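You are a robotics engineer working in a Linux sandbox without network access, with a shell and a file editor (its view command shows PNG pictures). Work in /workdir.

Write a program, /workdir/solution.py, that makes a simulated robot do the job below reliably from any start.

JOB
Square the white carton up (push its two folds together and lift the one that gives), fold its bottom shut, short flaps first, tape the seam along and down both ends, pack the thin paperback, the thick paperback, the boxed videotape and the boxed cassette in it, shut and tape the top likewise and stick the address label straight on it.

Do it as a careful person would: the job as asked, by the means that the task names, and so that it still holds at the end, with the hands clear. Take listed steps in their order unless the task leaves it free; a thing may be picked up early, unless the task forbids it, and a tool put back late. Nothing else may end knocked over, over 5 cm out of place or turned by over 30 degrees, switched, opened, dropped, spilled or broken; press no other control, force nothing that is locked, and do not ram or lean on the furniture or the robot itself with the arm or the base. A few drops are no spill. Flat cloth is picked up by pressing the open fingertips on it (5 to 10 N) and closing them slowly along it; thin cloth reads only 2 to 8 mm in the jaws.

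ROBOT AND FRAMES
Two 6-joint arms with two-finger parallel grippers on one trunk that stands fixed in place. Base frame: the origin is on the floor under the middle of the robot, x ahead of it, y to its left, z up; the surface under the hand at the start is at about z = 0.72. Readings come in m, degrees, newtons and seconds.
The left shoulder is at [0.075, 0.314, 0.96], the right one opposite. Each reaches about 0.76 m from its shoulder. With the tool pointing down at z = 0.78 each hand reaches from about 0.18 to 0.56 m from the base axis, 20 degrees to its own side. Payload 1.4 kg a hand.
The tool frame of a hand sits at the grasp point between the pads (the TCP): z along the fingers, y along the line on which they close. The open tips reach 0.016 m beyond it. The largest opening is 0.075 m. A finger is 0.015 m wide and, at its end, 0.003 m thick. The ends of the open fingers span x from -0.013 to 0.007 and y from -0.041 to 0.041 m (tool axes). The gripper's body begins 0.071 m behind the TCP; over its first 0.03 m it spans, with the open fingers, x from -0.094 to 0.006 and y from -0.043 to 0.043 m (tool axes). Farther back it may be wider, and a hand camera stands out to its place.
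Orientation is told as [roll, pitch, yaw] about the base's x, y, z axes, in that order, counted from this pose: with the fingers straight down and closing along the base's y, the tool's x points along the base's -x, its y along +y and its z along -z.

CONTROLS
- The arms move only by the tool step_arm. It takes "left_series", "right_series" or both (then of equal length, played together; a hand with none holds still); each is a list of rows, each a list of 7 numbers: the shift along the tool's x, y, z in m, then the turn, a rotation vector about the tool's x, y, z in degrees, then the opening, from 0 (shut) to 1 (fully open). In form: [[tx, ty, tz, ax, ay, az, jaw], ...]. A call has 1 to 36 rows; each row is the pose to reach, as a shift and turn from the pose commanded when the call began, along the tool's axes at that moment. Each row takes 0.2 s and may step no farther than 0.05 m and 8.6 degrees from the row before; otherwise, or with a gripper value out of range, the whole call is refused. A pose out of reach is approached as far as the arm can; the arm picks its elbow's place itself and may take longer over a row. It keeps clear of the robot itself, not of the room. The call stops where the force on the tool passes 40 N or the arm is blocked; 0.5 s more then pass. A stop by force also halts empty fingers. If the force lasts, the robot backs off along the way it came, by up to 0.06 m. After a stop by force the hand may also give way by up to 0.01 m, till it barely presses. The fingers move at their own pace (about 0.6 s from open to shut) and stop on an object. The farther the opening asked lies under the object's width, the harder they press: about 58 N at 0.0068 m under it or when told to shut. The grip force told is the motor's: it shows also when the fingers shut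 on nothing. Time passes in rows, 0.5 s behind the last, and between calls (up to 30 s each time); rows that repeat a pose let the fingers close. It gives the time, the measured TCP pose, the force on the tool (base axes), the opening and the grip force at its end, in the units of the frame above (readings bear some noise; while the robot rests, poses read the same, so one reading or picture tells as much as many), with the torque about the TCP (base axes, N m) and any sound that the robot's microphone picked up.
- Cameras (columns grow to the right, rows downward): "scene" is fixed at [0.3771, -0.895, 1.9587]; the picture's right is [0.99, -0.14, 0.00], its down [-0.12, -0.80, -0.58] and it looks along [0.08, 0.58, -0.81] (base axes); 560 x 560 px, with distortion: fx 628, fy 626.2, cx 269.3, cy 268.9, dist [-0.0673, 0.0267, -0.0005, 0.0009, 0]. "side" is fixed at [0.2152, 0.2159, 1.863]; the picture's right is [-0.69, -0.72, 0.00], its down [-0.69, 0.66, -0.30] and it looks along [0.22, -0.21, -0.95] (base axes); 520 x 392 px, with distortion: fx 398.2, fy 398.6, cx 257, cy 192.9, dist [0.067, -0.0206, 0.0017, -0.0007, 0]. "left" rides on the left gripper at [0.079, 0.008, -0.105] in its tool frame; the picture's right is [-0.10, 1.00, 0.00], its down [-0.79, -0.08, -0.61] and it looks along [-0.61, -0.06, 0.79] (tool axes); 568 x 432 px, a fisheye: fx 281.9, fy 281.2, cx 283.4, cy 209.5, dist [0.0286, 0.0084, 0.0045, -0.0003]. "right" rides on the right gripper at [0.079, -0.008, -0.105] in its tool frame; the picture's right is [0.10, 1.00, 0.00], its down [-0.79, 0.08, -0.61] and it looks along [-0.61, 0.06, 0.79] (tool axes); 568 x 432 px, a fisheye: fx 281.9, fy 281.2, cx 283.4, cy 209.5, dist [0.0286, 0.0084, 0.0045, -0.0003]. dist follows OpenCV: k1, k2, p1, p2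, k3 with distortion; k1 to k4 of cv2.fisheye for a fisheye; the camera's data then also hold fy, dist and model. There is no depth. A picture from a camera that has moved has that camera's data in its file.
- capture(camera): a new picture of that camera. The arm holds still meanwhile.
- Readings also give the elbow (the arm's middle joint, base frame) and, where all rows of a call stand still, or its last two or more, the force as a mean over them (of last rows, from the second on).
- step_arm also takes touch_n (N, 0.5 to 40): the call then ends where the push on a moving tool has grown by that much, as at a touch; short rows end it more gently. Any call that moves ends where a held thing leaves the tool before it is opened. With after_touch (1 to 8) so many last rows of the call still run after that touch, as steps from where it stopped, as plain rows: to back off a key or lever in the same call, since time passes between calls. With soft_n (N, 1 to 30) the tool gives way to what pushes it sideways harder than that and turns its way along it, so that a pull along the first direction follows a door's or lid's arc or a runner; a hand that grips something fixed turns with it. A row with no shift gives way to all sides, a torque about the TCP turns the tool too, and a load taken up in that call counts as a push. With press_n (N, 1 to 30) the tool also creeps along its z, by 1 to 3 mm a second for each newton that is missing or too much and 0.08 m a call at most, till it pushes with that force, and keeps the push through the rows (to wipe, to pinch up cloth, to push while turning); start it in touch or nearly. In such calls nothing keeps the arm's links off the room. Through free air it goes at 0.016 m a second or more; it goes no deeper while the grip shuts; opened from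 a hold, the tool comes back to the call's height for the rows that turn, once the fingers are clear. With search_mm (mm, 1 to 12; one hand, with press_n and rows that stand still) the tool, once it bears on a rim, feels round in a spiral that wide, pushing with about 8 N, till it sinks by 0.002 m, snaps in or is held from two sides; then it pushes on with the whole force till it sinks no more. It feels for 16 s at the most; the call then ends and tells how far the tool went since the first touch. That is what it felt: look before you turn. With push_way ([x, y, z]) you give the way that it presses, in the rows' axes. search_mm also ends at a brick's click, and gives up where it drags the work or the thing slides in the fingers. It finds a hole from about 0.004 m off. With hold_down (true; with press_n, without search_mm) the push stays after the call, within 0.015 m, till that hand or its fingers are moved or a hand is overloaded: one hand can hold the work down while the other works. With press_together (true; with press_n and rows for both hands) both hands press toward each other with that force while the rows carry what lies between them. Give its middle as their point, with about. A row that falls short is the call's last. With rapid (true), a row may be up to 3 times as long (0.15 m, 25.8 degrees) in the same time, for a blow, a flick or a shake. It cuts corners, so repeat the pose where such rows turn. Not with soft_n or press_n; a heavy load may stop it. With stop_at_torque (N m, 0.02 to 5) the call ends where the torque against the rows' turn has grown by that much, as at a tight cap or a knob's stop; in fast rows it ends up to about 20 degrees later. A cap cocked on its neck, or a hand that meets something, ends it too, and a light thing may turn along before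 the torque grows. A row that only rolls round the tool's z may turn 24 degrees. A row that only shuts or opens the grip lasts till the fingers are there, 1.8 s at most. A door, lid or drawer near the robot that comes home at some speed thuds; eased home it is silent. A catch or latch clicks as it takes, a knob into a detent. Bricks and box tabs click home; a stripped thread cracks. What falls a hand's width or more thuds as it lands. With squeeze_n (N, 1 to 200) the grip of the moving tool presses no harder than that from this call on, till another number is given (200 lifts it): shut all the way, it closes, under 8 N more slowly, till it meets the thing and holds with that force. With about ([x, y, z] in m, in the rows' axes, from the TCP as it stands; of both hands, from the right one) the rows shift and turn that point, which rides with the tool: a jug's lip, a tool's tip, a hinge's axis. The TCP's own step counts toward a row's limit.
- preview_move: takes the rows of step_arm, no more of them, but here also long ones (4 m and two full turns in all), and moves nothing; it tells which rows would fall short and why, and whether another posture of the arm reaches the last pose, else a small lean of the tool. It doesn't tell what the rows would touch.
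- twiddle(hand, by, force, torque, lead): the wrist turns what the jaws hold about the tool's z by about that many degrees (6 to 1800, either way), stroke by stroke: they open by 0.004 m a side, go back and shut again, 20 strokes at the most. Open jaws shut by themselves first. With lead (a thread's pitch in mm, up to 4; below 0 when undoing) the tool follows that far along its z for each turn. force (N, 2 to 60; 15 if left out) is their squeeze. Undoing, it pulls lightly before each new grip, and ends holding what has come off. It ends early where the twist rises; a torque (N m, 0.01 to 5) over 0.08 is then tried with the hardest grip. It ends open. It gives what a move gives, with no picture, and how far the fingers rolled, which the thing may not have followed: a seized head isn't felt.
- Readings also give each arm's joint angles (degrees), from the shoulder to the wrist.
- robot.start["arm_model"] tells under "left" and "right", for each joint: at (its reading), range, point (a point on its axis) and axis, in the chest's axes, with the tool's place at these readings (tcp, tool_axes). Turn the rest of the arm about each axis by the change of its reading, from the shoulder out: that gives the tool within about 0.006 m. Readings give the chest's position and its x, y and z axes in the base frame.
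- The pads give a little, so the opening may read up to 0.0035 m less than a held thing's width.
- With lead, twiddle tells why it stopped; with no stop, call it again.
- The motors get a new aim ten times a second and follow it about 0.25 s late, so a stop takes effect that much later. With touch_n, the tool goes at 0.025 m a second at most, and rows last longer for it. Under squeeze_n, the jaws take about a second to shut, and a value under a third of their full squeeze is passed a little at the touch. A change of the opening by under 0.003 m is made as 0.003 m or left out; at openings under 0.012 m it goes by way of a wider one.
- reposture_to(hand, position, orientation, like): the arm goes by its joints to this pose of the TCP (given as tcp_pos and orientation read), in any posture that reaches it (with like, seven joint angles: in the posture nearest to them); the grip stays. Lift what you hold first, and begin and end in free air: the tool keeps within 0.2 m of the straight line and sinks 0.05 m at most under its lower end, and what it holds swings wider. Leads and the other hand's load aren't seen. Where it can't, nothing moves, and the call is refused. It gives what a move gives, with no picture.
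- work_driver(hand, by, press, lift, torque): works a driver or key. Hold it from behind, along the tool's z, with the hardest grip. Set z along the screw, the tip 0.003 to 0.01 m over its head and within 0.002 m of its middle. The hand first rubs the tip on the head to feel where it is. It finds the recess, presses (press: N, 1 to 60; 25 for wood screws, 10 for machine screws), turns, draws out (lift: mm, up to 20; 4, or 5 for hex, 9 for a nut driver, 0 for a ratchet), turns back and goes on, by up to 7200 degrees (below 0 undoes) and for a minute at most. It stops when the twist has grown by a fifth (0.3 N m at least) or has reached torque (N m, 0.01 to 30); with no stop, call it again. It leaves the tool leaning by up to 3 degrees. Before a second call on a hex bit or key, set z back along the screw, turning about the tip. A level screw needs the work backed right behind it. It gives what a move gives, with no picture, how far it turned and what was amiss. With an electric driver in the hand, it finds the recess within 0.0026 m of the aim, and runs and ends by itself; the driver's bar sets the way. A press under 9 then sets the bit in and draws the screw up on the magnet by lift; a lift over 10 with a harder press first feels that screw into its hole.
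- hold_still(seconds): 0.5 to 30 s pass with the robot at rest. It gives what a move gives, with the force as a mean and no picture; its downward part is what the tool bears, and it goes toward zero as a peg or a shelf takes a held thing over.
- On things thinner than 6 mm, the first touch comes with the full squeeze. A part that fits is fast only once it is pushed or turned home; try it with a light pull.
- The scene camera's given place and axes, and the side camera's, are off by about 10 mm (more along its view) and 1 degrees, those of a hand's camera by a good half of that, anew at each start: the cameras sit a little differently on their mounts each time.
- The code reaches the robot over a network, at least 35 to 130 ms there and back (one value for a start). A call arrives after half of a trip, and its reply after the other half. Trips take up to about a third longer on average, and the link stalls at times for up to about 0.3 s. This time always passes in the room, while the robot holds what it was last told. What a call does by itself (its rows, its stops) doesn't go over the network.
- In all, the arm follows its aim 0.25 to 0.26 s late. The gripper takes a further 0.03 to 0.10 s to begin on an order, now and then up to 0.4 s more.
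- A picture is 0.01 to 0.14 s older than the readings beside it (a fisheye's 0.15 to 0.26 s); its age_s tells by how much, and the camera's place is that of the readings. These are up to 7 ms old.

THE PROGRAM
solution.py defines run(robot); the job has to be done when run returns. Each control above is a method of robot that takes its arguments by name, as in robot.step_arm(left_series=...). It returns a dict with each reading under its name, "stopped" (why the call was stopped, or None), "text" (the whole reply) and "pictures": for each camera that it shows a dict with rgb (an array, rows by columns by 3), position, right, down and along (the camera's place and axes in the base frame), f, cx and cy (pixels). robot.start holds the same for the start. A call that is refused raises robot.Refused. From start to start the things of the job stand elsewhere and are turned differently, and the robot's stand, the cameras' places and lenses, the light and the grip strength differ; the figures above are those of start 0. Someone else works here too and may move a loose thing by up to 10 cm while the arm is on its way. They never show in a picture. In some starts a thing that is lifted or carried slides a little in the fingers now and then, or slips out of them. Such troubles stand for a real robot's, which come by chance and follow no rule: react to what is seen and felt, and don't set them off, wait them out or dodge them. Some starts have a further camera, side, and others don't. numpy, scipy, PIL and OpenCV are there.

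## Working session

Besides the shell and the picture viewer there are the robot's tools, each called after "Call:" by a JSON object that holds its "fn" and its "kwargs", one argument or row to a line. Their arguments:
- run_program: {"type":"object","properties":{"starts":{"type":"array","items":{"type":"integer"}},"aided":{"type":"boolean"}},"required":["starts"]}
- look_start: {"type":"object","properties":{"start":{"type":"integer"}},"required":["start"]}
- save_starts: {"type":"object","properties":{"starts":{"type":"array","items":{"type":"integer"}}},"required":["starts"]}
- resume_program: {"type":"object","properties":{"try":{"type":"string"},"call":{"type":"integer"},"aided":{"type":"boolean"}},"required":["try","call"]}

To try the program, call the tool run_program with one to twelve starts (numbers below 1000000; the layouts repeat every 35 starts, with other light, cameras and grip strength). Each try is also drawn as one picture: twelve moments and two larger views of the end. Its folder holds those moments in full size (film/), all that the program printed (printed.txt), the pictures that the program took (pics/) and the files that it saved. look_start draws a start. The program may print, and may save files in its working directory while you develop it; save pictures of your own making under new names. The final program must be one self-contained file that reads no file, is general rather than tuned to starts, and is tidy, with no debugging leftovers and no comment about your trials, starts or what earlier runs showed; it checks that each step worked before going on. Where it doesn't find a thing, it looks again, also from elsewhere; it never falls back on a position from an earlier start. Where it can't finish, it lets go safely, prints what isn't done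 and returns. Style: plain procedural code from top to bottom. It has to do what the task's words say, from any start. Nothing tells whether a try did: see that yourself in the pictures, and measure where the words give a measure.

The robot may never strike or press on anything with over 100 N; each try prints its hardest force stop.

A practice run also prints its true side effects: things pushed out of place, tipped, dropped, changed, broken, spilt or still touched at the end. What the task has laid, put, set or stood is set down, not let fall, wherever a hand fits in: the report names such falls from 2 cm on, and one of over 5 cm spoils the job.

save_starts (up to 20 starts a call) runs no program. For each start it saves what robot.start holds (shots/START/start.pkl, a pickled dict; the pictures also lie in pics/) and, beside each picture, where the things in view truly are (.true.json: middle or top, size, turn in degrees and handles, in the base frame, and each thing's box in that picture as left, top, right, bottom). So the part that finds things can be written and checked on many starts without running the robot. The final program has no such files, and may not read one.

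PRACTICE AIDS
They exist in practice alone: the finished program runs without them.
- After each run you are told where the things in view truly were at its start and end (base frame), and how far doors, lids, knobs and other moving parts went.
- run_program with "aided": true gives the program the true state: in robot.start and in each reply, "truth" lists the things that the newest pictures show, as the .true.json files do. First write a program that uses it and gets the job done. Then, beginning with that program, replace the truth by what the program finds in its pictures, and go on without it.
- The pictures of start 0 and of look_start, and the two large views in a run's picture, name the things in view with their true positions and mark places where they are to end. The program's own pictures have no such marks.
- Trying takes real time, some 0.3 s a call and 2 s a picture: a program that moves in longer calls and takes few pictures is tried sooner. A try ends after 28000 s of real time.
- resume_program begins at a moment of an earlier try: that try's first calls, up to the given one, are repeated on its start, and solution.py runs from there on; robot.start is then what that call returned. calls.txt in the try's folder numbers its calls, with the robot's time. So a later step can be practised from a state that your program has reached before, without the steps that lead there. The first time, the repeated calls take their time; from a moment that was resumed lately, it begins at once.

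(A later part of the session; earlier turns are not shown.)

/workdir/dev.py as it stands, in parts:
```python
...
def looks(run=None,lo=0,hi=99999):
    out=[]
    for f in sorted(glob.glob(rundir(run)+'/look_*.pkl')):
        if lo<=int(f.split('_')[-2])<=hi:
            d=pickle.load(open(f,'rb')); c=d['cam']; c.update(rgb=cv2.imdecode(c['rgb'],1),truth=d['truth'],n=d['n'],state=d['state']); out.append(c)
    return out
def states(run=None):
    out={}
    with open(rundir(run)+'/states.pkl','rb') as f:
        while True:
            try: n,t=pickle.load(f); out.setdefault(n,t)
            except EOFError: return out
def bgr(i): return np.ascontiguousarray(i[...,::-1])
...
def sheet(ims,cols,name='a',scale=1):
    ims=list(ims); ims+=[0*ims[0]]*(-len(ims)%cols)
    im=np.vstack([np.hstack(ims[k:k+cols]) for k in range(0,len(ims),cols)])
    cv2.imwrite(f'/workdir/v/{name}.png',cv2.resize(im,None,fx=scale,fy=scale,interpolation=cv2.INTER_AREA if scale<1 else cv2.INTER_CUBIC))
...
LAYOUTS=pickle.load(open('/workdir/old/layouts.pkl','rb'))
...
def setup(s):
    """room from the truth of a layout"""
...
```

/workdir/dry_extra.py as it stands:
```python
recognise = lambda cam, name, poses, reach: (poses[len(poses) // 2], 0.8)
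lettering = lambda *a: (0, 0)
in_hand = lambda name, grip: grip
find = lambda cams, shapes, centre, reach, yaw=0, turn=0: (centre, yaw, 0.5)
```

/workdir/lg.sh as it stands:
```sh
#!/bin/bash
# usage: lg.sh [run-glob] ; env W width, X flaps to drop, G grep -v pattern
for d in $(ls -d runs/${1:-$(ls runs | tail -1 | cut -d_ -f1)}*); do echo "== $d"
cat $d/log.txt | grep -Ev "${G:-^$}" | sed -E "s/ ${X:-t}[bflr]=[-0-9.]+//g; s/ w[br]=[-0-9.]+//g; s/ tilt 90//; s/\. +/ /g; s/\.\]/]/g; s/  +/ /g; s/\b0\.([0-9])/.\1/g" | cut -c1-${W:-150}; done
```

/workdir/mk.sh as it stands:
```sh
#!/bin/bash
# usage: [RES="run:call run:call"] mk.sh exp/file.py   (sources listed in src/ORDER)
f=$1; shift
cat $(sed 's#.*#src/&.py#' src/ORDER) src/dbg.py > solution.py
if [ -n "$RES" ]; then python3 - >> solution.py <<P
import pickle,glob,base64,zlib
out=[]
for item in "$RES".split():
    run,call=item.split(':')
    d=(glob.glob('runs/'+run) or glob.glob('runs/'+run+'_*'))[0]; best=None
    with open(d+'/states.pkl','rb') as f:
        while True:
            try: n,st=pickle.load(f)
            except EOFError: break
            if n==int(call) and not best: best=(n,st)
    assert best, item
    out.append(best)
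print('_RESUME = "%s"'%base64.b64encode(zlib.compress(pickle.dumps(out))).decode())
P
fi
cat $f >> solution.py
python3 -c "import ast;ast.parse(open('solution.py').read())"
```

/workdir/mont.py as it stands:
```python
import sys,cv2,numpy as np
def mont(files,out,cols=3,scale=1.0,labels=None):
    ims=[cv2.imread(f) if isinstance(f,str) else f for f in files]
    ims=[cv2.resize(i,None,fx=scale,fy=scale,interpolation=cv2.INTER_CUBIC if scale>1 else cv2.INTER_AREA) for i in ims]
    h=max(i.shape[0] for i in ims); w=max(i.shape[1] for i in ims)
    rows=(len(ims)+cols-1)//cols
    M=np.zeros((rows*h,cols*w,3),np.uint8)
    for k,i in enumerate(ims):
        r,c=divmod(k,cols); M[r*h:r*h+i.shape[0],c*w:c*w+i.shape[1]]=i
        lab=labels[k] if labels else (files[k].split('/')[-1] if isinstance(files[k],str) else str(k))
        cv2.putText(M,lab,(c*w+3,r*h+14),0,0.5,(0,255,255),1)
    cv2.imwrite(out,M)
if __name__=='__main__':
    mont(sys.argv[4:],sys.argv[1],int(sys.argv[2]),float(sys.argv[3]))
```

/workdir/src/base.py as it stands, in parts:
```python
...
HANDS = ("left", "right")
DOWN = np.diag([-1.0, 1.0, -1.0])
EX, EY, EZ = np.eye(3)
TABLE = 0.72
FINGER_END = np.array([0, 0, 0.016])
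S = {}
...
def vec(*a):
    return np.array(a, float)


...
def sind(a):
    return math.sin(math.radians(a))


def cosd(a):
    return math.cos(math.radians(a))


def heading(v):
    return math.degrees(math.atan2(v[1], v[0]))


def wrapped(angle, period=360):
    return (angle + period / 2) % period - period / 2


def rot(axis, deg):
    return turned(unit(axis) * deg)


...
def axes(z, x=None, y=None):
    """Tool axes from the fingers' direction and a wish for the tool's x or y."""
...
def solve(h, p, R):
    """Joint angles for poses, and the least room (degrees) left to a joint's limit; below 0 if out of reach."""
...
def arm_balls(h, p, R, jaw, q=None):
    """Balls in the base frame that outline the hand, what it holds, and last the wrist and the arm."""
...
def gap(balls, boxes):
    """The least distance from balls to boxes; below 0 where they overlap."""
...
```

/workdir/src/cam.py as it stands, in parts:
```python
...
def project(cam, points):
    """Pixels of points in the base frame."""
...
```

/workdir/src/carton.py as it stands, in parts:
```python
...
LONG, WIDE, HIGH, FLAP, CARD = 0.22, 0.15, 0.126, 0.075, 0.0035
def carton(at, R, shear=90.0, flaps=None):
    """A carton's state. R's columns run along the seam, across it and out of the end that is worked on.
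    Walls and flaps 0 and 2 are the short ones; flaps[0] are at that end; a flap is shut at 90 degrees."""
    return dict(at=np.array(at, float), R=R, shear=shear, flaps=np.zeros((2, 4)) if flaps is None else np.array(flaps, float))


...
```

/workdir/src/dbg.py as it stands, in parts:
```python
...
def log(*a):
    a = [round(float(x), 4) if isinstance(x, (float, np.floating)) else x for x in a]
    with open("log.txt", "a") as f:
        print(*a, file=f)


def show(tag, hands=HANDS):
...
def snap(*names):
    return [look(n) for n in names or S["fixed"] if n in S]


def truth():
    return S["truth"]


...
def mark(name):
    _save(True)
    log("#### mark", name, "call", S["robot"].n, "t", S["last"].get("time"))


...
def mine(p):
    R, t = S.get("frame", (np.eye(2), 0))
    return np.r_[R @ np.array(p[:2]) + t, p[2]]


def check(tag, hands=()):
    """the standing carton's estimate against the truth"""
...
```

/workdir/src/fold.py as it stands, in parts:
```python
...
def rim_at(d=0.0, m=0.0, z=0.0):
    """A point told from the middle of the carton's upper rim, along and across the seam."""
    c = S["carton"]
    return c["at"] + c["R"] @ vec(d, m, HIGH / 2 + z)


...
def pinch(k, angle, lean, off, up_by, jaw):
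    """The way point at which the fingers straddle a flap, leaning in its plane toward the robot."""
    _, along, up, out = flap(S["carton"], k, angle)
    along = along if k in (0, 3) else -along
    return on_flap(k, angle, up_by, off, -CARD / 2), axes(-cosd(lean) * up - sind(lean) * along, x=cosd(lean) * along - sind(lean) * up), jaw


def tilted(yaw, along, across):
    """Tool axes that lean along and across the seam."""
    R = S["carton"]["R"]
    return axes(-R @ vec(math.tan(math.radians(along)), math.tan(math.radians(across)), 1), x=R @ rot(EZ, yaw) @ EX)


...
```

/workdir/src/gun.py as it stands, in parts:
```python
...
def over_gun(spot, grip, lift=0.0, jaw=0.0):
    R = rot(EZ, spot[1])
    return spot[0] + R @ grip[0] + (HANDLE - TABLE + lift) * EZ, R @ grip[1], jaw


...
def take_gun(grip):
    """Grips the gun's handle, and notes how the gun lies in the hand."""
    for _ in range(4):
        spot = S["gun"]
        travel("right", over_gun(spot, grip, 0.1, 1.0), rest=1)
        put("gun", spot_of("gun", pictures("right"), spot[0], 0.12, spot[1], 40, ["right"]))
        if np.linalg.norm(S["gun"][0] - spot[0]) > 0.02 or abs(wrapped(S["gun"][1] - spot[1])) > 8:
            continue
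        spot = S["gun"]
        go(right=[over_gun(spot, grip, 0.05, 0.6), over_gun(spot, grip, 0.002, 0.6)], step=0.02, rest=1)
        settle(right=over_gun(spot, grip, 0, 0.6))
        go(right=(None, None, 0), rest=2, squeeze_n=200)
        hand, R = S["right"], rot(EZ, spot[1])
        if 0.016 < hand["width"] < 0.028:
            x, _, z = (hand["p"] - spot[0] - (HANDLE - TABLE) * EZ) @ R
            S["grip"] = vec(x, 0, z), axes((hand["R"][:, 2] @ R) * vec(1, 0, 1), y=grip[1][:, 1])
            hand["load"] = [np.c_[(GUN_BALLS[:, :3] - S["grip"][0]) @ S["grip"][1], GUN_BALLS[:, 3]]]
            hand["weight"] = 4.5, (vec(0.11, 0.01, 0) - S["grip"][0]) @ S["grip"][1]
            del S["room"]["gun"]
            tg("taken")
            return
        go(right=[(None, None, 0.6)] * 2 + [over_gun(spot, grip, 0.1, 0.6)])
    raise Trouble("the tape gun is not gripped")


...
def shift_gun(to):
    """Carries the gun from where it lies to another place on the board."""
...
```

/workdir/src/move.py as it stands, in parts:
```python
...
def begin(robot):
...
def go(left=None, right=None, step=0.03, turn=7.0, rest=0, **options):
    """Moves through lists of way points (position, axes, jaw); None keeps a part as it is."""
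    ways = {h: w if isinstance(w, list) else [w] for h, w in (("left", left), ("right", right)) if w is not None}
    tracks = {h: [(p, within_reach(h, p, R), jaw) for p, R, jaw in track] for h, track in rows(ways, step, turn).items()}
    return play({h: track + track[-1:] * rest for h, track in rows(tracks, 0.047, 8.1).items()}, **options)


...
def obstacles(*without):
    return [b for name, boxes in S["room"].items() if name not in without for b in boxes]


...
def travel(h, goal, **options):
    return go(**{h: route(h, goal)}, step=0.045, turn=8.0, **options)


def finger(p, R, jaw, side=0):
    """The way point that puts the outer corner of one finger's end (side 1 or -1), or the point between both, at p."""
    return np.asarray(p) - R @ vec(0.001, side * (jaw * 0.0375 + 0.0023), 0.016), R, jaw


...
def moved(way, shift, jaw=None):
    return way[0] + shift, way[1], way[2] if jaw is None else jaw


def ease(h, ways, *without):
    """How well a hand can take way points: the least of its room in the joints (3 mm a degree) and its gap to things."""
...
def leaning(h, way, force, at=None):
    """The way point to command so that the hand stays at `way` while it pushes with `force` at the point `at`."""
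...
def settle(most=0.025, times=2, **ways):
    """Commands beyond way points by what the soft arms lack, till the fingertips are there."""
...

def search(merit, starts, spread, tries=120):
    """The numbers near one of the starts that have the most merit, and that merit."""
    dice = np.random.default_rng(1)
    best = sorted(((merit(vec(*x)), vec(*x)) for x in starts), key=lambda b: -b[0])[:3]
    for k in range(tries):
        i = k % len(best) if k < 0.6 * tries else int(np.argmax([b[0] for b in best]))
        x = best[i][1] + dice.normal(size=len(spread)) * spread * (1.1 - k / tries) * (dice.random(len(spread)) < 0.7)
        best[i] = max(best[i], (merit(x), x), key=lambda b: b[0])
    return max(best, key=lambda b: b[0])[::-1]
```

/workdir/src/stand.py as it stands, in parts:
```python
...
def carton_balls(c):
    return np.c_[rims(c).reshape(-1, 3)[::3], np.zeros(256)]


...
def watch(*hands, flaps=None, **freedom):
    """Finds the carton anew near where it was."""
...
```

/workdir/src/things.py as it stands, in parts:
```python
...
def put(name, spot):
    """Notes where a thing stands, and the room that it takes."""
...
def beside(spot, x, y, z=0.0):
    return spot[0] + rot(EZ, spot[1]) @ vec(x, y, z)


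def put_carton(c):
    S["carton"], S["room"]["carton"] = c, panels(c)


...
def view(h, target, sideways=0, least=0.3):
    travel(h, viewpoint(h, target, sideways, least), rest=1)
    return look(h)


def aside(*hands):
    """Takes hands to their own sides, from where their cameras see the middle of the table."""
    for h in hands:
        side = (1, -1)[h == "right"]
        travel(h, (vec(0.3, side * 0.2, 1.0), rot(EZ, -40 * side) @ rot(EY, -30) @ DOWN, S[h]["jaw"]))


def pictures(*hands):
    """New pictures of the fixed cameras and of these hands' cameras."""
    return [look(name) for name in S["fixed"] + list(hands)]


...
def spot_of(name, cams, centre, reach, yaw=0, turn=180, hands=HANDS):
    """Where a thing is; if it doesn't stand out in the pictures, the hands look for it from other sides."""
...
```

View /workdir/v/a.png

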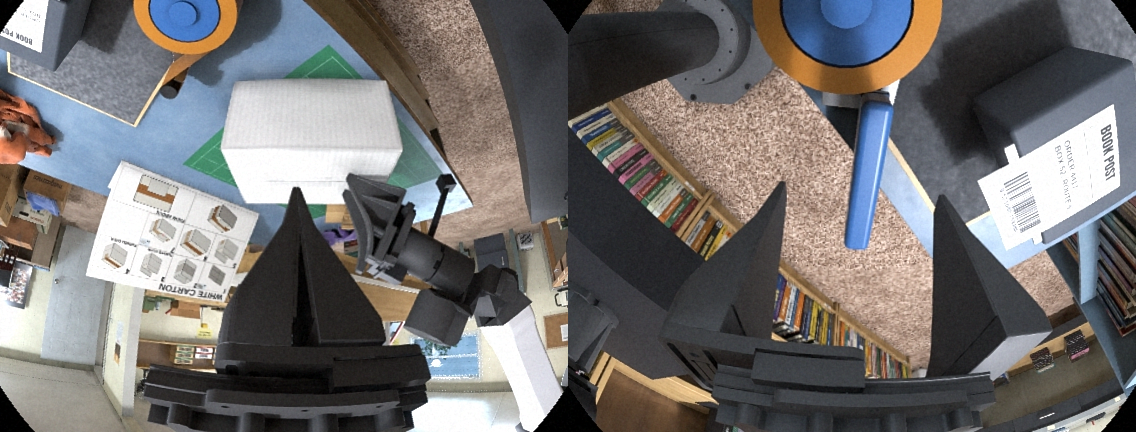

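```bash
cd /workdir && python3 - <<'E'
s=open('src/gun.py').read()
s=s.replace('''        go(right=[over_gun(spot, grip, 0.05, 0.6), over_gun(spot, grip, 0.002, 0.6)], step=0.02, rest=1)
        settle(right=over_gun(spot, grip, 0, 0.6))
''','''        for lift in (0.04, 0.0):
            reach_to("right", over_gun(spot, grip, lift, 0.75))
''')
open('src/gun.py','w').write(s)
s=open('src/move.py').read()
s=s.replace('''def search(merit''','''def reach_to(h, way, times=3, step=0.015):
    """Goes to a way point from near by, commanding beyond it by what the hand lacks."""
    m = S[h]
    lack = m["aim"][0] - m["p"] + (m["aim"][1] - m["R"]) @ FINGER_END
    go(**{h: moved(way, lack * vec(0.8, 0.8, 0))}, step=step, rest=1)
    settle(times=times, **{h: way})


def search(merit''')
open('src/move.py','w').write(s)
E
cat > exp/t1.py <<'E'


def run(robot):
    robot = begin(robot)
    lab = S["label"]
    log(lab, S["board"], S["gun"], S["gun's place"])
    for far, tilt, az, back in ((0.12, 20, 0, 0.0), (0.1, 55, 0, 0.05), (0.1, 55, -30, 0.04), (0.1, 45, 20, 0.04)):
        R = rot(EZ, lab[1] + az) @ rot(EY, -tilt) @ DOWN
        p = beside(lab, -0.04 - back, 0, 0.083) - far * R[:, 2] * 0.6
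        log(solve("right", p, R)[1], ease("right", [(p, R, 1.0)]))
        travel("right", (p, R, 1.0), rest=1)
        snap("right")
    log([t for n, t in truth().items() if "label" in n])
E
RES="081_start9:580" ./mk.sh exp/t1.py && V=1 python3 dry.py
```

```text
(array([ 0.453, -0.441,  0.72 ]), 0.25) (array([ 0.517, -0.371,  0.72 ]), 0.75) (array([ 0.32  , -0.3891,  0.72  ]), np.float64(49.08093683492169)) (array([ 0.421, -0.323,  0.72 ]), 3.75)
50.59523859152257 0.03811920567975522
13.105583429625483 0.03811887389219091
7.697810724932793 0.025659369083109312
36.629688094489524 0.038118960698286554
[{'name': 'address label', 'centre': [0.445, -0.448, 0.803], 'size': [0.076, 0.114, 0.0], 'yaw': -90.0, 'tilt': 0, 'foot_top_z': [0.802, 0.804], 'fresh': False}, {'name': 'label feeder', 'centre': [0.471, -0.448, 0.765], 'size': [0.12, 0.118, 0.075], 'yaw': -90.0, 'tilt': 0, 'foot_top_z': [0.728, 0.803], 'fresh': False}]
dry 0: calls 4 pictures 4 sim 853s cpu 0s done ['found', 'square', 'stood', 'short', 'long', 'gun', 'taped', 'laid', 'turned', 'packed', 'short2', 'long2', 'held2', 'gun2', 'taped2']
```

Call:
{"fn": "resume_program", "kwargs": {
  "try": "081_start9",
  "call": 580,
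  "aided": true
}}

```text
start 9: the program ran to its end; ended at 850 s after 8 calls; force stops 2, the hardest at 56 N; side effects: none; picture: runs/082_start9/film.png
truly, at the start (base frame, m): white carton middle [0.495, 0.045, 0.722], turned -90.0 degrees; thin paperback middle [0.639, 0.417, 0.782], turned -132.0 degrees; white carton inside top [0.437, 0.045, 0.798], turned -90.0 degrees; thick paperback middle [0.601, 0.375, 0.783], turned -132.0 degrees; boxed videotape middle [0.561, 0.331, 0.78], turned -132.0 degrees; boxed cassette middle [0.525, 0.292, 0.763], turned -132.0 degrees; address label middle [0.445, -0.448, 0.803], turned -90.0 degrees; white carton back bottom flap middle [0.393, -0.105, 0.731], turned to 0.0 degrees (shut 90.0, open 0.0); white carton front bottom flap middle [0.393, 0.045, 0.722], turned to 0.0 degrees (shut 90.0, open 0.0); white carton left bottom flap middle [0.397, 0.08, 0.728], turned to 0.0 degrees (shut 90.0, open 0.0); white carton back wall middle [0.494, -0.105, 0.731], turned to 178.0 degrees (shut 90.0, open 0.0); white carton left wall middle [0.495, 0.08, 0.728], turned to 2.0 degrees (shut 90.0, open 0.0); white carton back top flap middle [0.596, -0.105, 0.731], turned to 0.0 degrees (shut 90.0, open 0.0); white carton front top flap middle [0.596, 0.045, 0.722], turned to 0.0 degrees (shut 90.0, open 0.0); white carton left top flap middle [0.592, 0.08, 0.728], turned to 0.0 degrees (shut 90.0, open 0.0); blue tape gun middle [0.508, -0.306, 0.757], turned 2.0 degrees
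truly, at the end (base frame, m): white carton middle [0.492, 0.031, 0.785], turned -42.0 degrees; thin paperback middle [0.491, 0.0, 0.781], turned -51.0 degrees; thick paperback middle [0.47, -0.015, 0.782], turned -54.0 degrees; boxed videotape middle [0.45, -0.038, 0.78], turned -55.0 degrees; address label middle [0.445, -0.448, 0.803], turned -90.0 degrees; label feeder middle [0.471, -0.448, 0.765], turned -90.0 degrees; blue tape gun middle [0.356, -0.31, 0.757], turned 48.0 degrees; taping board middle [0.51, -0.38, 0.724], turned -90.0 degrees; white carton left top flap middle [0.385, 0.024, 0.844], turned to 90.0 degrees (shut 90.0, open 0.0); white carton left wall middle [0.357, 0.049, 0.785], turned to 89.9 degrees (shut 90.0, open 0.0); white carton front top flap middle [0.466, 0.003, 0.848], turned to 90.3 degrees (shut 90.0, open 0.0); white carton back top flap middle [0.414, -0.054, 0.848], turned to 90.1 degrees (shut 90.0, open 0.0); white carton left bottom flap middle [0.385, 0.024, 0.725], turned to 89.7 degrees (shut 90.0, open 0.0); white carton back wall middle [0.388, -0.083, 0.785], turned to 90.1 degrees (shut 90.0, open 0.0); white carton right top flap middle [0.494, -0.076, 0.844], turned to 90.0 degrees (shut 90.0, open 0.0); white carton back bottom flap middle [0.414, -0.054, 0.722], turned to 90.0 degrees (shut 90.0, open 0.0)
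truly, parts that move: white carton back bottom flap turns from 90 (shut) to 0 (open) degrees: 0 at the start, 0 to 90 on the way, 90 at the end; white carton front bottom flap turns from 90 (shut) to 0 (open) degrees: 0 at the start, 0 to 0 on the way, 0 at the end; white carton left bottom flap turns from 90 (shut) to 0 (open) degrees: 0 at the start, 0 to 89.7 on the way, 89.7 at the end; white carton back wall turns from 90 (shut) to 0 (open) degrees: 178 at the start, 90.1 to 178 on the way, 90.1 at the end; white carton left wall turns from 90 (shut) to 0 (open) degrees: 2 at the start, 2 to 89.9 on the way, 89.9 at the end; white carton back top flap turns from 90 (shut) to 0 (open) degrees: 0 at the start, 0 to 90.3 on the way, 90.1 at the end; white carton front top flap turns from 90 (shut) to 0 (open) degrees: 0 at the start, 0 to 90.3 on the way, 90.3 at the end; white carton left top flap turns from 90 (shut) to 0 (open) degrees: 0 at the start, 0 to 90 on the way, 90 at the end
```

```bash
cd /workdir && rm -f v/a.png; python3 - <<'E'
exec(open('dev.py').read())
L=[c for c in looks() if c['name']=='right']
sheet([bgr(c['rgb'])[0:300,80:500] for c in L],2,scale=1.5)
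E
```

```text
(no output)
```

View /workdir/v/a.png

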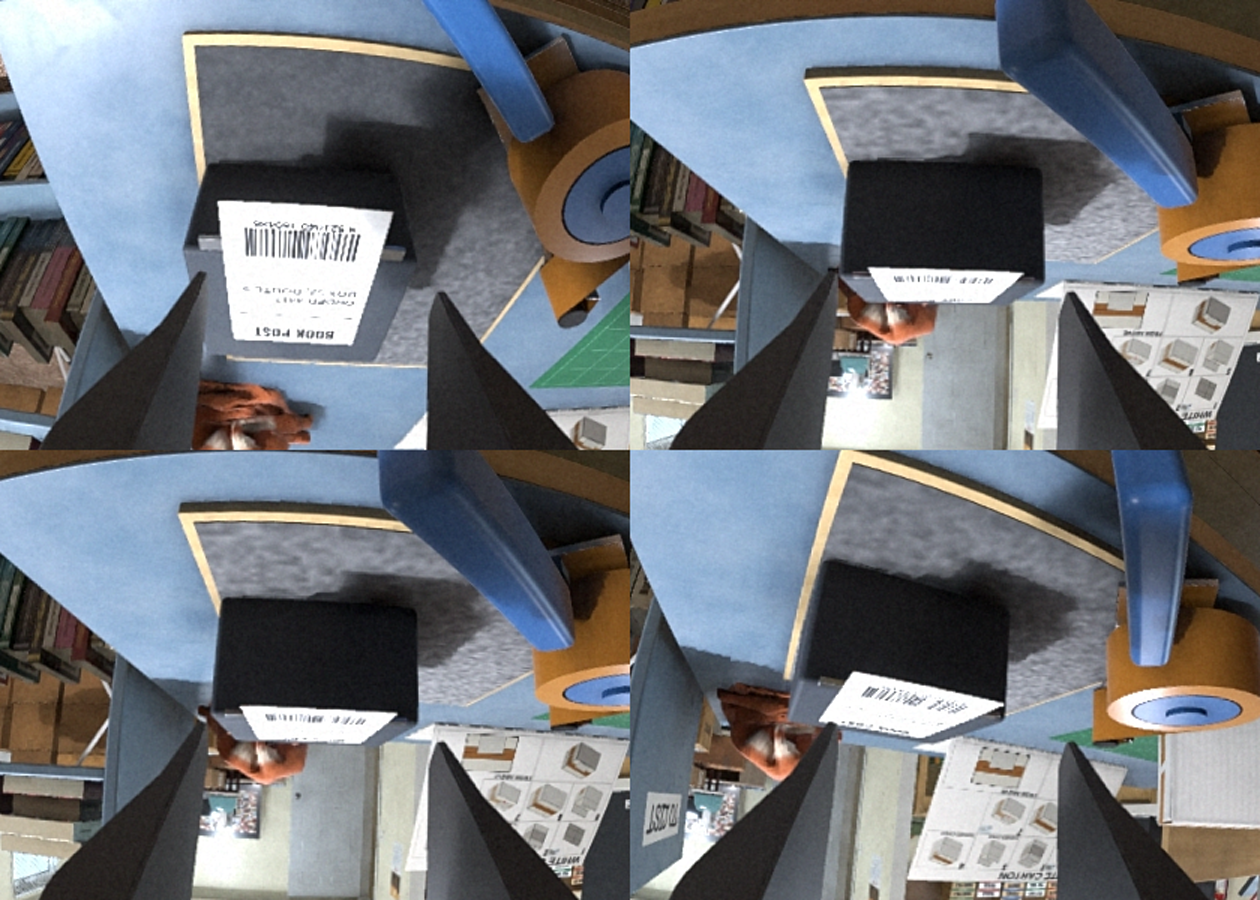

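```bash
cd /workdir && cat > /tmp/a.py <<'E'
exec(open('dev.py').read())
for s in range(35):
    if 'address label' not in LAYOUTS[s]: print(s,'none'); continue
    setup(s); lab=S['label']; d=rot(EZ,lab[1])@EX
    out=[]
    for slope in (20,25,30,35,40,45,50):
        R=axes(cosd(slope)*d-sind(slope)*EZ,y=EZ)
        out.append(round(float(min(solve('right',*finger(beside(lab,x,0,0.083+z),R,0)[:2])[1] for x,z in ((-0.043,0),(-0.075,0.0),(-0.043,0.08))))))
    print(s,lab[0][:2],lab[1],out, end=' | ' if s%2==0 else '\n')
E
python3 /tmp/a.py
```

```text
0 [ 0.405 -0.487] 6.0 [23, 28, 33, 35, 37, 39, 41] | 1 [ 0.443 -0.47 ] 18.0 [21, 26, 31, 36, 41, 46, 51]
2 [ 0.345 -0.398] 0.0 [-3, 2, 2, 3, 5, 8, 10] | 3 [ 0.419 -0.56 ] 5.0 [23, 27, 32, 37, 42, 47, 52]
4 [ 0.398 -0.471] -2.0 [15, 17, 18, 20, 23, 25, 28] | 5 [ 0.346 -0.41 ] 0.0 [4, 4, 5, 6, 8, 10, 13]
6 [ 0.381 -0.376] 11.0 [10, 10, 11, 13, 15, 17, 19] | 7 [ 0.457 -0.455] 4.0 [21, 26, 27, 30, 32, 35, 39]
8 [ 0.395 -0.394] -2.0 [-18, 1, 2, 3, 6, 9, 13] | 9 [ 0.445 -0.448] 0.0 [11, 19, 20, 22, 25, 28, 32]
10 [ 0.387 -0.458] 1.0 [17, 17, 19, 20, 22, 25, 27] | 11 [ 0.436 -0.452] 6.0 [24, 25, 27, 29, 31, 34, 37]
12 [ 0.445 -0.448] 0.0 [11, 19, 20, 22, 25, 28, 32] | 13 [ 0.424 -0.37 ] 2.0 [-16, 1, 5, 7, 9, 13, 17]
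14 [ 0.44  -0.452] 3.0 [18, 22, 24, 26, 28, 31, 34] | 15 [ 0.397 -0.404] -2.0 [-12, 3, 4, 6, 8, 11, 15]
16 [ 0.439 -0.511] 9.0 [24, 28, 33, 38, 43, 48, 53] | 17 [ 0.365 -0.434] 2.0 [12, 13, 14, 15, 17, 19, 21]
18 [ 0.459 -0.506] 1.0 [28, 34, 35, 38, 40, 43, 46] | 19 [ 0.395 -0.548] 0.0 [24, 28, 33, 38, 43, 46, 48]
20 [ 0.409 -0.456] 0.0 [14, 17, 18, 20, 22, 25, 28] | 21 [ 0.426 -0.405] 5.0 [7, 13, 14, 16, 19, 22, 25]
22 [ 0.405 -0.451] 2.0 [17, 18, 19, 21, 23, 26, 29] | 23 [ 0.388 -0.53 ] -1.0 [24, 29, 34, 35, 37, 40, 42]
24 [ 0.455 -0.408] 2.0 [2, 15, 16, 18, 21, 24, 28] | 25 [ 0.354 -0.523] 6.0 [18, 24, 29, 34, 39, 44, 46]
26 [ 0.394 -0.455] 1.0 [16, 17, 18, 20, 22, 25, 28] | 27 [ 0.485 -0.428] 10.0 [25, 31, 32, 35, 37, 40, 44]
28 [ 0.468 -0.427] 6.0 [17, 24, 25, 28, 30, 33, 37] | 29 [ 0.391 -0.41 ] 0.0 [-3, 6, 7, 8, 11, 14, 17]
30 [ 0.444 -0.567] -4.0 [32, 36, 40, 44, 47, 50, 53] | 31 [ 0.434 -0.424] 10.0 [23, 24, 25, 27, 29, 32, 35]
32 [ 0.395 -0.448] 0.0 [12, 14, 15, 17, 19, 22, 25] | 33 [ 0.445 -0.448] 0.0 [11, 19, 20, 22, 25, 28, 32]
34 [ 0.402 -0.511] 3.0 [24, 29, 33, 37, 38, 41, 43] | 
```

```bash
cd /workdir && cat > src/label.py <<'E'


# ---------------------------------------------------------------- the label

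LABEL_TOP, LANE = 0.803, 0.02


def label_pinch(at, way, x, jaw=0.0):
    """The right hand pinching the label's end at a point while the label runs a level way; x is its slope and its skew."""
    return finger(at, axes(cosd(x[0]) * way - sind(x[0]) * EZ, y=EZ) @ rot(EY, x[1]), jaw)


def take_label():
    """Peels the label off the feeder, and gives the skew of the pinch."""
    old = S["label"]
    put("label", spot_of("label", pictures() + [view("right", old[0] + 0.083 * EZ, 0, 0.25)], old[0], 0.12, old[1], 40, ["right"]))
    spot, way = S["label"], rot(EZ, S["label"][1]) @ EX
    log("   label", spot, mine(truth()["address label"]["centre"]), truth()["address label"]["yaw"])

    def pinch_at(x, back, up, jaw=0.0):
        return label_pinch(beside(spot, -0.041 - back, 0, LABEL_TOP - TABLE + up), way, x, jaw)

    def merit(x):
        ways = [pinch_at(x, 0.035, 0.01, 0.5), pinch_at(x, 0, 0, 0.5), pinch_at(x, 0, 0.09)]
        return min(ease("right", ways, "label"), 0.025) - np.abs(x - (28, 0)) @ (4e-4, 3e-4)
    x, room = search(merit, [(28, 0)], (6, 10), 40)
    log("   pinch", x, room)
    travel("right", pinch_at(x, 0.035, 0.01, 0.5), rest=1)
    reach_to("right", pinch_at(x, 0.025, 0.005, 0.5))
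    reach_to("right", pinch_at(x, 0, 0, 0.5))
    go(right=(None, None, 0), rest=2, squeeze_n=200)
    show("pinched", ["right"]); snap("right"); snap(); tl()
    del S["room"]["label"][1]
    for up in (0.02, 0.045, 0.07, 0.12):
        go(right=pinch_at(x, 0, up), step=0.01); snap("right"); snap(); tl()
    return x[1]


def rub(d, m, force=0.0, above=0.0, jaw=0.0):
    """The left hand's fingertips on the carton's top."""
    return leaning("left", finger(rim_at(d, m, CARD + above), tilted(0, 35, 0), jaw), -force * EZ)


def stick_label():
    skew = take_label()
    mark("peeled")
    watch("left")
    seam = S["carton"]["R"][:, 0]

    def held(d, z, jaw=0.0):
        return label_pinch(rim_at(d, LANE, CARD + z), seam, (30, skew), jaw)
    travel("right", held(-0.025, 0.11), rest=1)
    reach_to("right", held(-0.025, 0.08)); snap("left"); snap(); tl(1)
    for d, z in ((-0.025, 0.05), (-0.035, 0.025), (-0.042, 0.006)):
        reach_to("right", held(d, z), 1); snap("left"); snap(); tl(1); check("lay", ["right"])
    travel("left", rub(0.035, LANE, 0, 0.03))
    go(left=[rub(0.035, LANE), rub(0.035, LANE, 5)], step=0.01, rest=2); snap("left"); snap(); tl(1)
    go(right=[held(-0.042, 0.011, 0.17)] * 3 + [held(-0.08, 0.014, 0.17)], step=0.008); snap("left"); snap(); tl(1)
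    aside("right")
    go(left=[rub(0.05, LANE, 5), rub(-0.055, LANE, 5), rub(-0.055, LANE), rub(-0.055, LANE, 0, 0.03)], step=0.01); snap("right"); tl(1)
    aside("left")
    snap(*HANDS); snap(); tl(1)
E
echo label >> src/ORDER
cat >> src/dbg.py <<'E'


def tl(rel=0):
    t = truth().get("address label")
    if not t or not t["fresh"]:
        return log("   A unseen")
    p = mine(t["centre"]); c = S["carton"]
    log("   A", S["robot"].n, np.round(1000 * ((p - rim_at(0, 0, CARD)) @ c["R"] if rel else p)), "yaw", wrapped(t["yaw"] + 90 - rel * heading(c["R"][:, 0]), 180), "tilt", t["tilt"], t["size"], t.get("foot_top_z"), {k: v for k, v in t.items() if k not in "name centre size yaw tilt foot_top_z fresh".split()})
E
cat > exp/t1.py <<'E'


def run(robot):
    robot = begin(robot)
    stick_label()
E
RES="081_start9:580" ./mk.sh exp/t1.py && echo 'tl = lambda *a: None' >> dry_extra.py && python3 dry.py
```

```text
   take_label:1801<stick_label:1815 r room 24 label -1
   reach_to:413<stick_label:1823 r room 4 gun 131
   reach_to:413<stick_label:1825 r room 4 gun 68
   stick_label:1828 r room 4 gun 71
dry 0: calls 24 pictures 44 sim 895s cpu 1s done ['found', 'square', 'stood', 'short', 'long', 'gun', 'taped', 'laid', 'turned', 'packed', 'short2', 'long2', 'held2', 'gun2', 'taped2']
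```

```bash
cd /workdir && cat > /tmp/a.py <<'E'
exec(open('dev.py').read())
S.update(states('081')[580]); seam=S['carton']['R'][:,0]
for skew in (0,-15,-25,-35,-45):
    print(skew,[ (round(float(min(solve('right',*label_pinch(rim_at(d,LANE,CARD+z),seam,(sl,skew))[:2])[1] for d,z in ((-0.025,0.09),(-0.042,0.005),(-0.08,0.014))))), round(1000*gap(arm_balls('right',*label_pinch(rim_at(-0.042,LANE,CARD+0.01),seam,(sl,skew))),obstacles()))) for sl in (20,25,30,35,40)])
for s in (2,5,8,13,15,29,9,30,3,1,27):
    setup(s); lab=S['label']; d=rot(EZ,lab[1])@EX
    print(s,[[round(float(min(solve('right',*label_pinch(beside(lab,x,0,0.083+z),d,(sl,skew))[:2])[1] for x,z in ((-0.041,0),(-0.075,0.01),(-0.041,0.08))))) for sl in (25,35,45)] for skew in (0,-15,-25,-35)])
E
python3 /tmp/a.py
```

```text
0 [(-138, 5), (-130, 5), (-122, 5), (-113, 5), (-105, 6)]
-15 [(-97, 5), (-87, 5), (-78, 5), (-69, 5), (-60, 5)]
-25 [(-64, 5), (-54, 5), (-44, 5), (-35, 4), (-27, 4)]
-35 [(-23, 4), (1, 4), (11, 4), (18, 4), (24, 4)]
-45 [(14, -1), (18, 3), (22, 4), (25, 3), (29, 3)]
2 [[1, 4, 8], [-47, -11, -4], [-143, -104, -11], [-132, -86, -14]]
5 [[4, 7, 11], [-32, -9, -2], [-159, -49, -9], [-138, -89, -13]]
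8 [[0, 4, 10], [-43, -7, 0], [-69, -11, -3], [-70, -11, -3]]
13 [[3, 7, 13], [-28, -3, 5], [-44, -6, 2], [-44, -5, 2]]
15 [[2, 6, 12], [-34, -5, 2], [-61, -9, -2], [-67, -10, -3]]
29 [[5, 9, 14], [-24, -4, 3], [-57, -9, -2], [-74, -17, -5]]
9 [[18, 22, 29], [3, 11, 17], [-12, 6, 12], [-22, 4, 9]]
30 [[36, 44, 51], [24, 30, 36], [12, 24, 29], [1, 19, 24]]
3 [[27, 37, 47], [33, 36, 40], [19, 26, 30], [5, 19, 23]]
1 [[26, 36, 46], [29, 32, 36], [16, 22, 26], [0, 15, 18]]
27 [[31, 35, 41], [16, 22, 28], [3, 16, 21], [-8, 12, 17]]
```

```bash
cd /workdir && cat > src/turn.py <<'E'


# ---------------------------------------------------------------- turning the carton between both hands

def end_grip(h, x, c, clear=0.0, force=0.0):
    """A hand's shut fingertips at the middle of an end wall; x tells how it is toed in, pitched and rolled."""
    side = (1, -1)[h == "right"]
    d, m, u = c["R"].T
    R = axes(-side * sind(x[0]) * d - cosd(x[0]) * (cosd(x[1]) * u + sind(x[1]) * m), x=d) @ rot(EZ, x[2] - 90)
    return leaning(h, finger(c["at"] + side * (LONG / 2 + CARD + 0.002 + clear) * d - 0.008 * u, R, 0), -side * force * d)


def tipped(c, goal, tip, s, lift=0.0):
    """The standing carton, part of its way to (x, y, azimuth), where it is tipped toward the robot by an angle."""
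    R = rot(EZ, (goal[2] - heading(c["R"][:, 0])) * min(1, 1.6 * s)) @ rot(c["R"][:, 0], tip * s) @ c["R"]
    at = c["at"] + (goal - c["at"]) * s * (2 - s)
    at[2] = TABLE + lift - R[2] @ vec(0, -WIDE / 2 - CARD, TABLE - c["at"][2])
    return carton(at, R, c["shear"], c["flaps"])


def best_carry(c, goal, tip, pitch, lift):
    """A place near the goal for the carton, and the two hands' grips on the way there."""
    wish, things = vec(*goal, 36, pitch, 0, 36, pitch, 0), obstacles("table", "carton")

    def merit(x):
        path = [tipped(c, x[:3], tip, s, lift) for s in (0.3, 0.6, 1)]
        least = min(0.02, min(gap(carton_balls(now), things) for now in path), x[0] - 0.1 - S["edge"], (min(x[3], x[6]) - 22) / 250)
        for h, grip in zip(HANDS, (x[3:6], x[6:])):
            ways = [end_grip(h, grip, now) for now in path] + [end_grip(h, grip, now, 0.02) for now in (c, path[-1])]
            least = min(least, ease(h, ways, "carton"))
        return least - np.abs(x - wish) @ (0.06, 0.06, 2e-4, 1e-4, 5e-5, 3e-4, 1e-4, 5e-5, 3e-4)
    x, room = search(merit, [wish], (0.012, 0.015, 4, 4, 6, 4, 4, 6, 4), 120)
    log("   carry", np.round(x, 3), room)
    return x[:3], dict(left=x[3:6], right=x[6:])


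def carry(goal, tip, pitch, lift):
    """Takes the standing carton between both hands, turns it, tips it by an angle and sets it down."""
    c = S["carton"]
    goal, grips = best_carry(c, goal, tip, pitch, lift)
    end = tipped(c, goal, tip, 1)

    def both(*steps):
        return {h: [end_grip(h, grips[h], *step) for step in steps] for h in HANDS}
    for h, ways in both((c, 0.025)).items():
        travel(h, ways[0])
    go(**both((c, 0.004), (c,), (c, 0, 7)), step=0.007, rest=1)
    check("squeezed", HANDS)
    go(**both(*[(tipped(c, goal, tip, s, lift), 0, 7) for s in np.linspace(0, 1, 9)], (tipped(c, goal, tip, 1, -0.003), 0, 7)), step=0.015, turn=5)
    go(**both((end,), (end, 0.02)), step=0.012)
    put_carton(carton(end["at"], end["R"] * vec(-1, 1, -1), 90, c["flaps"][::-1]) if tip else end)
    aside(*HANDS)
    watch(*HANDS, shift=0.03, turn=10)
    check("carried")


def lay_down():
    carry((0.45, 0, 90), 90, 76, 0.014)
E
cat > exp/t1.py <<'E'


def run(robot):
    robot = begin(robot)
    shift_gun(S["gun's place"])
    mark("gun back")
    carry((0.41, -0.02, 86), 0, 40, 0.003)
    mark("square to me")
    stick_label()
E
RES="081_start9:580" ./mk.sh exp/t1.py && V=1 python3 dry.py
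```

```text
#### mark gun back call 587 t 854.7
   carry [ 0.447 -0.02  81.824 32.822 45.502  0.112 27.427 36.626  6.569] 0.013303585352596157
#### mark square to me call 594 t 878.0
   label (array([ 0.453, -0.441,  0.72 ]), 0.25) [ 0.4525 -0.4416  0.803 ] -90.0
   pinch [28.  0.] 0.025
[pinched] t=890.7 
   r p=[ 0.3979 -0.4423  0.8106] err=[-0. -0.  0.] rerr=[-0. -0. -0.] F=[0. 0. 0.] w=0.003 q=[-43.  34. 150. -57.  53.  66.]
#### mark peeled call 603 t 895.5
   reach_to:413<take_gun:1367<shift_gun:1391 r room 49 gun -5
   take_gun:1368<shift_gun:1391 r room 49 gun -12
   lay_gun:1383<shift_gun:1397 r room 40 board -2
   take_label:1805<stick_label:1819 r room 24 label -1
dry 0: calls 34 pictures 55 sim 920s cpu 3s done ['found', 'square', 'stood', 'short', 'long', 'gun', 'taped', 'laid', 'turned', 'packed', 'short2', 'long2', 'held2', 'gun2', 'taped2']
```

Call:
{"fn": "resume_program", "kwargs": {
  "try": "081_start9",
  "call": 580,
  "aided": true
}}

```text
start 9: the program ran to its end; ended at 940 s after 98 calls; force stops 0; side effects: none; picture: runs/083_start9/film.png
truly, at the start (base frame, m): white carton middle [0.495, 0.045, 0.722], turned -90.0 degrees; thin paperback middle [0.639, 0.417, 0.782], turned -132.0 degrees; white carton inside top [0.437, 0.045, 0.798], turned -90.0 degrees; thick paperback middle [0.601, 0.375, 0.783], turned -132.0 degrees; boxed videotape middle [0.561, 0.331, 0.78], turned -132.0 degrees; boxed cassette middle [0.525, 0.292, 0.763], turned -132.0 degrees; address label middle [0.445, -0.448, 0.803], turned -90.0 degrees; white carton back bottom flap middle [0.393, -0.105, 0.731], turned to 0.0 degrees (shut 90.0, open 0.0); white carton front bottom flap middle [0.393, 0.045, 0.722], turned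 to 0.0 degrees (shut 90.0, open 0.0); white carton left bottom flap middle [0.397, 0.08, 0.728], turned to 0.0 degrees (shut 90.0, open 0.0); white carton back wall middle [0.494, -0.105, 0.731], turned to 178.0 degrees (shut 90.0, open 0.0); white carton left wall middle [0.495, 0.08, 0.728], turned to 2.0 degrees (shut 90.0, open 0.0); white carton back top flap middle [0.596, -0.105, 0.731], turned to 0.0 degrees (shut 90.0, open 0.0); white carton front top flap middle [0.596, 0.045, 0.722], turned to 0.0 degrees (shut 90.0, open 0.0); white carton left top flap middle [0.592, 0.08, 0.728], turned to 0.0 degrees (shut 90.0, open 0.0); blue tape gun middle [0.508, -0.306, 0.757], turned 2.0 degrees
truly, at the end (base frame, m): white carton middle [0.514, -0.044, 0.785], turned -99.0 degrees; address label middle [0.42, -0.035, 0.85], turned -10.0 degrees; white carton right top flap middle [0.427, -0.105, 0.844], turned to 89.8 degrees (shut 90.0, open 0.0); white carton back top flap middle [0.4, -0.026, 0.848], turned to 89.9 degrees (shut 90.0, open 0.0); white carton right wall middle [0.421, -0.143, 0.785], turned to 89.9 degrees (shut 90.0, open 0.0); white carton left top flap middle [0.45, 0.041, 0.844], turned to 89.8 degrees (shut 90.0, open 0.0); white carton front top flap middle [0.477, -0.038, 0.848], turned to 90.2 degrees (shut 90.0, open 0.0); white carton left wall middle [0.456, 0.078, 0.785], turned to 89.9 degrees (shut 90.0, open 0.0); white carton back wall middle [0.363, -0.02, 0.785], turned to 90.1 degrees (shut 90.0, open 0.0); blue tape gun middle [0.503, -0.306, 0.757], turned 3.0 degrees; label feeder middle [0.471, -0.448, 0.765], turned -90.0 degrees; taping board middle [0.51, -0.38, 0.724], turned -90.0 degrees; order rack middle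 [0.584, 0.352, 0.735], turned -131.0 degrees
truly, parts that move: white carton back bottom flap turns from 90 (shut) to 0 (open) degrees: 0 at the start, 0 to 0 on the way, 0 at the end; white carton front bottom flap turns from 90 (shut) to 0 (open) degrees: 0 at the start, 0 to 0 on the way, 0 at the end; white carton left bottom flap turns from 90 (shut) to 0 (open) degrees: 0 at the start, 0 to 0 on the way, 0 at the end; white carton back wall turns from 90 (shut) to 0 (open) degrees: 178 at the start, 90.1 to 178 on the way, 90.1 at the end; white carton left wall turns from 90 (shut) to 0 (open) degrees: 2 at the start, 2 to 89.9 on the way, 89.9 at the end; white carton back top flap turns from 90 (shut) to 0 (open) degrees: 0 at the start, 0 to 90.1 on the way, 89.9 at the end; white carton front top flap turns from 90 (shut) to 0 (open) degrees: 0 at the start, 0 to 90.3 on the way, 90.2 at the end; white carton left top flap turns from 90 (shut) to 0 (open) degrees: 0 at the start, 0 to 90 on the way, 89.8 at the end
```

```bash
cd /workdir && W=220 ./lg.sh; rm -f v/a.png; python3 - <<'E'
exec(open('dev.py').read())
L=looks(); print([(c['name'][0:2],c['n']) for c in L])
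E
```

```text
== runs/083_start9
 find gun [ .318 -.388] 49.3 .25
 G taken n 589 handle [ 316 -388 757] 49.0 0 w .0218 grip [18 0 -4] true [20 -1 -4] rot [-0 -.3 -.9] err [-8 3 2] q [ -8 30 124 27 89 -56]
 G carried .025 n 592 handle [ 417 -323 786] 4.0 1 w .0218 grip [18 0 -4] true [23 0 -6] rot [ 0 -1.1 .9] err [1 1 1] q [-2 46 87 48 90 -7]
 G laid n 596 handle [ 416 -323 757] 3.0 0 w .0446 grip [18 0 -4] true [23 -0 92] rot [-0 .4 0 ] err [ 0 -1 -4] q [-2 40 80 60 90 -6]
#### mark gun back call 596 t 858.7
 carry [ .447 -.02 81.824 32.822 45.502 .112 27.427 36.626 6.569] .0133
 [squeezed] t=870.6 n=599 at [443 -19 786] az 138.1 sh 90 fl [90 88 90 90] seen .79 | err [-0 -1 1] -.6 | b90 f90 l90 l90 r90
 l tip [115 -4 -69] err [ 23 -11 -15] rerr [-3 -7 0] F [10 -1 -1] w .0
 r tip [-117 4 -77] err [-29 0 -11] rerr [-0 7 0] F [-16 -3 -1] w .0
 [carried] t=885.0 n=607 at [443 -16 787] az 80.1 sh 90 fl [90 88 90 93] seen .60 | err [-0 -1 1] .4 | b90 f90 l90 l90 r90
#### mark square to me call 607 t 885.0
 find label [ .456 -.44 ] .2 .51
 label (array([ .456, -.44 , .72 ]), .25) [ .4525 -.4416 .803 ] -90.0
 pinch [28 0] .025
[pinched] t=902.1 
 r p=[ .4053 -.4435 .8189] err=[-3 -0 8] rerr=[ 0 -1 1] F=[-3.5 -.6 4.4] w=.0003 q=[-43 33 149 -56 52 67]
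 A 621 [ 456 -443 812] yaw .0 tilt 0 [.076, .114, .0] [.803, .821] {}
 A 625 [ 449 -440 818] yaw -1.0 tilt 14 [.076, .114, .0] [.803, .833] {}
 A 629 [ 444 -441 830] yaw -1.0 tilt 30 [.076, .114, .0] [.803, .858] {}
 A 633 [ 438 -441 846] yaw -1.0 tilt 43 [.076, .114, .0] [.81, .882] {}
 A 637 [ 439 -442 896] yaw -1.0 tilt 43 [.076, .114, .0] [.86, .932] {}
#### mark peeled call 637 t 908.3
 A 646 [ 1 22 53] yaw -2.018 tilt 43 [.076, .114, .0] [.869, .942] {}
 A 651 [ 6 21 29] yaw -2.018 tilt 36 [.076, .114, .0] [.85, .914] {}
 [lay] t=916.5 n=651 at [443 -16 786] az 80.0 sh 90 fl [90 88 90 95] seen .69 | err [-1 -1 1] .2 | b90 f90 l90 l90 r90
 r tip [-25 21 54] err [0 1 4] rerr [ 1 0 -0] F [-0 1 3] w .0003
 A 656 [ 2 20 16] yaw -2.018 tilt 19 [.076, .114, .0] [.85, .889] {}
 [lay] t=918.8 n=656 at [443 -16 786] az 80.0 sh 90 fl [90 88 90 95] seen .69 | err [-1 -1 1] .2 | b90 f90 l90 l90 r90
 r tip [-35 21 28] err [1 3 1] rerr [ 2 1 -1] F [-1 5 1] w .0003
 A 661 [-2 20 9] yaw -2.018 tilt 2 [.076, .114, .0] [.85, .872] {}
 [lay] t=921.0 n=661 at [443 -16 786] az 80.0 sh 90 fl [90 88 90 95] seen .69 | err [-1 -1 1] .2 | b90 f90 l90 l90 r90
 r tip [-41 19 12] err [ 3 -0 6] rerr [ 2 0 -1] F [ 3 -1 2] w .0003
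 A 666 [-3 19 8] yaw -1.018 tilt 0 [.076, .114, .0] [.85, .869] {}
 A 670 [-6 20 -0] yaw -1.018 tilt 0 [.076, .114, .0] [.85, .854] {}
 A 673 [-16 19 -2] yaw -.018 tilt 0 [.076, .114, .0] [.85, .851] {}
 A 678 [-16 19 -2] yaw -.018 tilt 0 [.076, .114, .0] [.85, .851] {}
[('sc', 582), ('si', 583), ('ri', 584), ('sc', 591), ('si', 592), ('sc', 595), ('si', 596), ('sc', 604), ('si', 605), ('le', 606), ('ri', 607), ('sc', 608), ('si', 609), ('ri', 611), ('ri', 619), ('sc', 620), ('si', 621), ('ri', 623), ('sc', 624), ('si', 625), ('ri', 627), ('sc', 628), ('si', 629), ('ri', 631), ('sc', 632), ('si', 633), ('ri', 635), ('sc', 636), ('si', 637), ('sc', 638), ('si', 639), ('le', 640), ('le', 644), ('sc', 645), ('si', 646), ('le', 649), ('sc', 650), ('si', 651), ('le', 654), ('sc', 655), ('si', 656), ('le', 659), ('sc', 660), ('si', 661), ('le', 664), ('sc', 665), ('si', 666), ('le', 668), ('sc', 669), ('si', 670), ('ri', 673), ('le', 675), ('ri', 676), ('sc', 677), ('si', 678)]
```

```bash
cd /workdir && rm -f v/a.png; python3 - <<'E'
exec(open('dev.py').read())
L={c['n']:c for c in looks()}
def crop(c,p,w=110):
    u,v=project(c,p); im=cv2.copyMakeBorder(bgr(c['rgb']),w,w,w,w,0); u,v=int(np.clip(u,0,c['rgb'].shape[1])),int(np.clip(v,0,c['rgb'].shape[0]))
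    return im[v:v+2*w,u:u+2*w]
P=vec(0.43,-0.03,0.86)
ims=[crop(L[n],vec(0.44,-0.44,0.82)) for n in (619,627,635)]+[crop(L[n],P) for n in (640,644,654,659,664,668,673,675,676)]
sheet(ims,4,scale=1.5)
E
```

```text
(no output)
```

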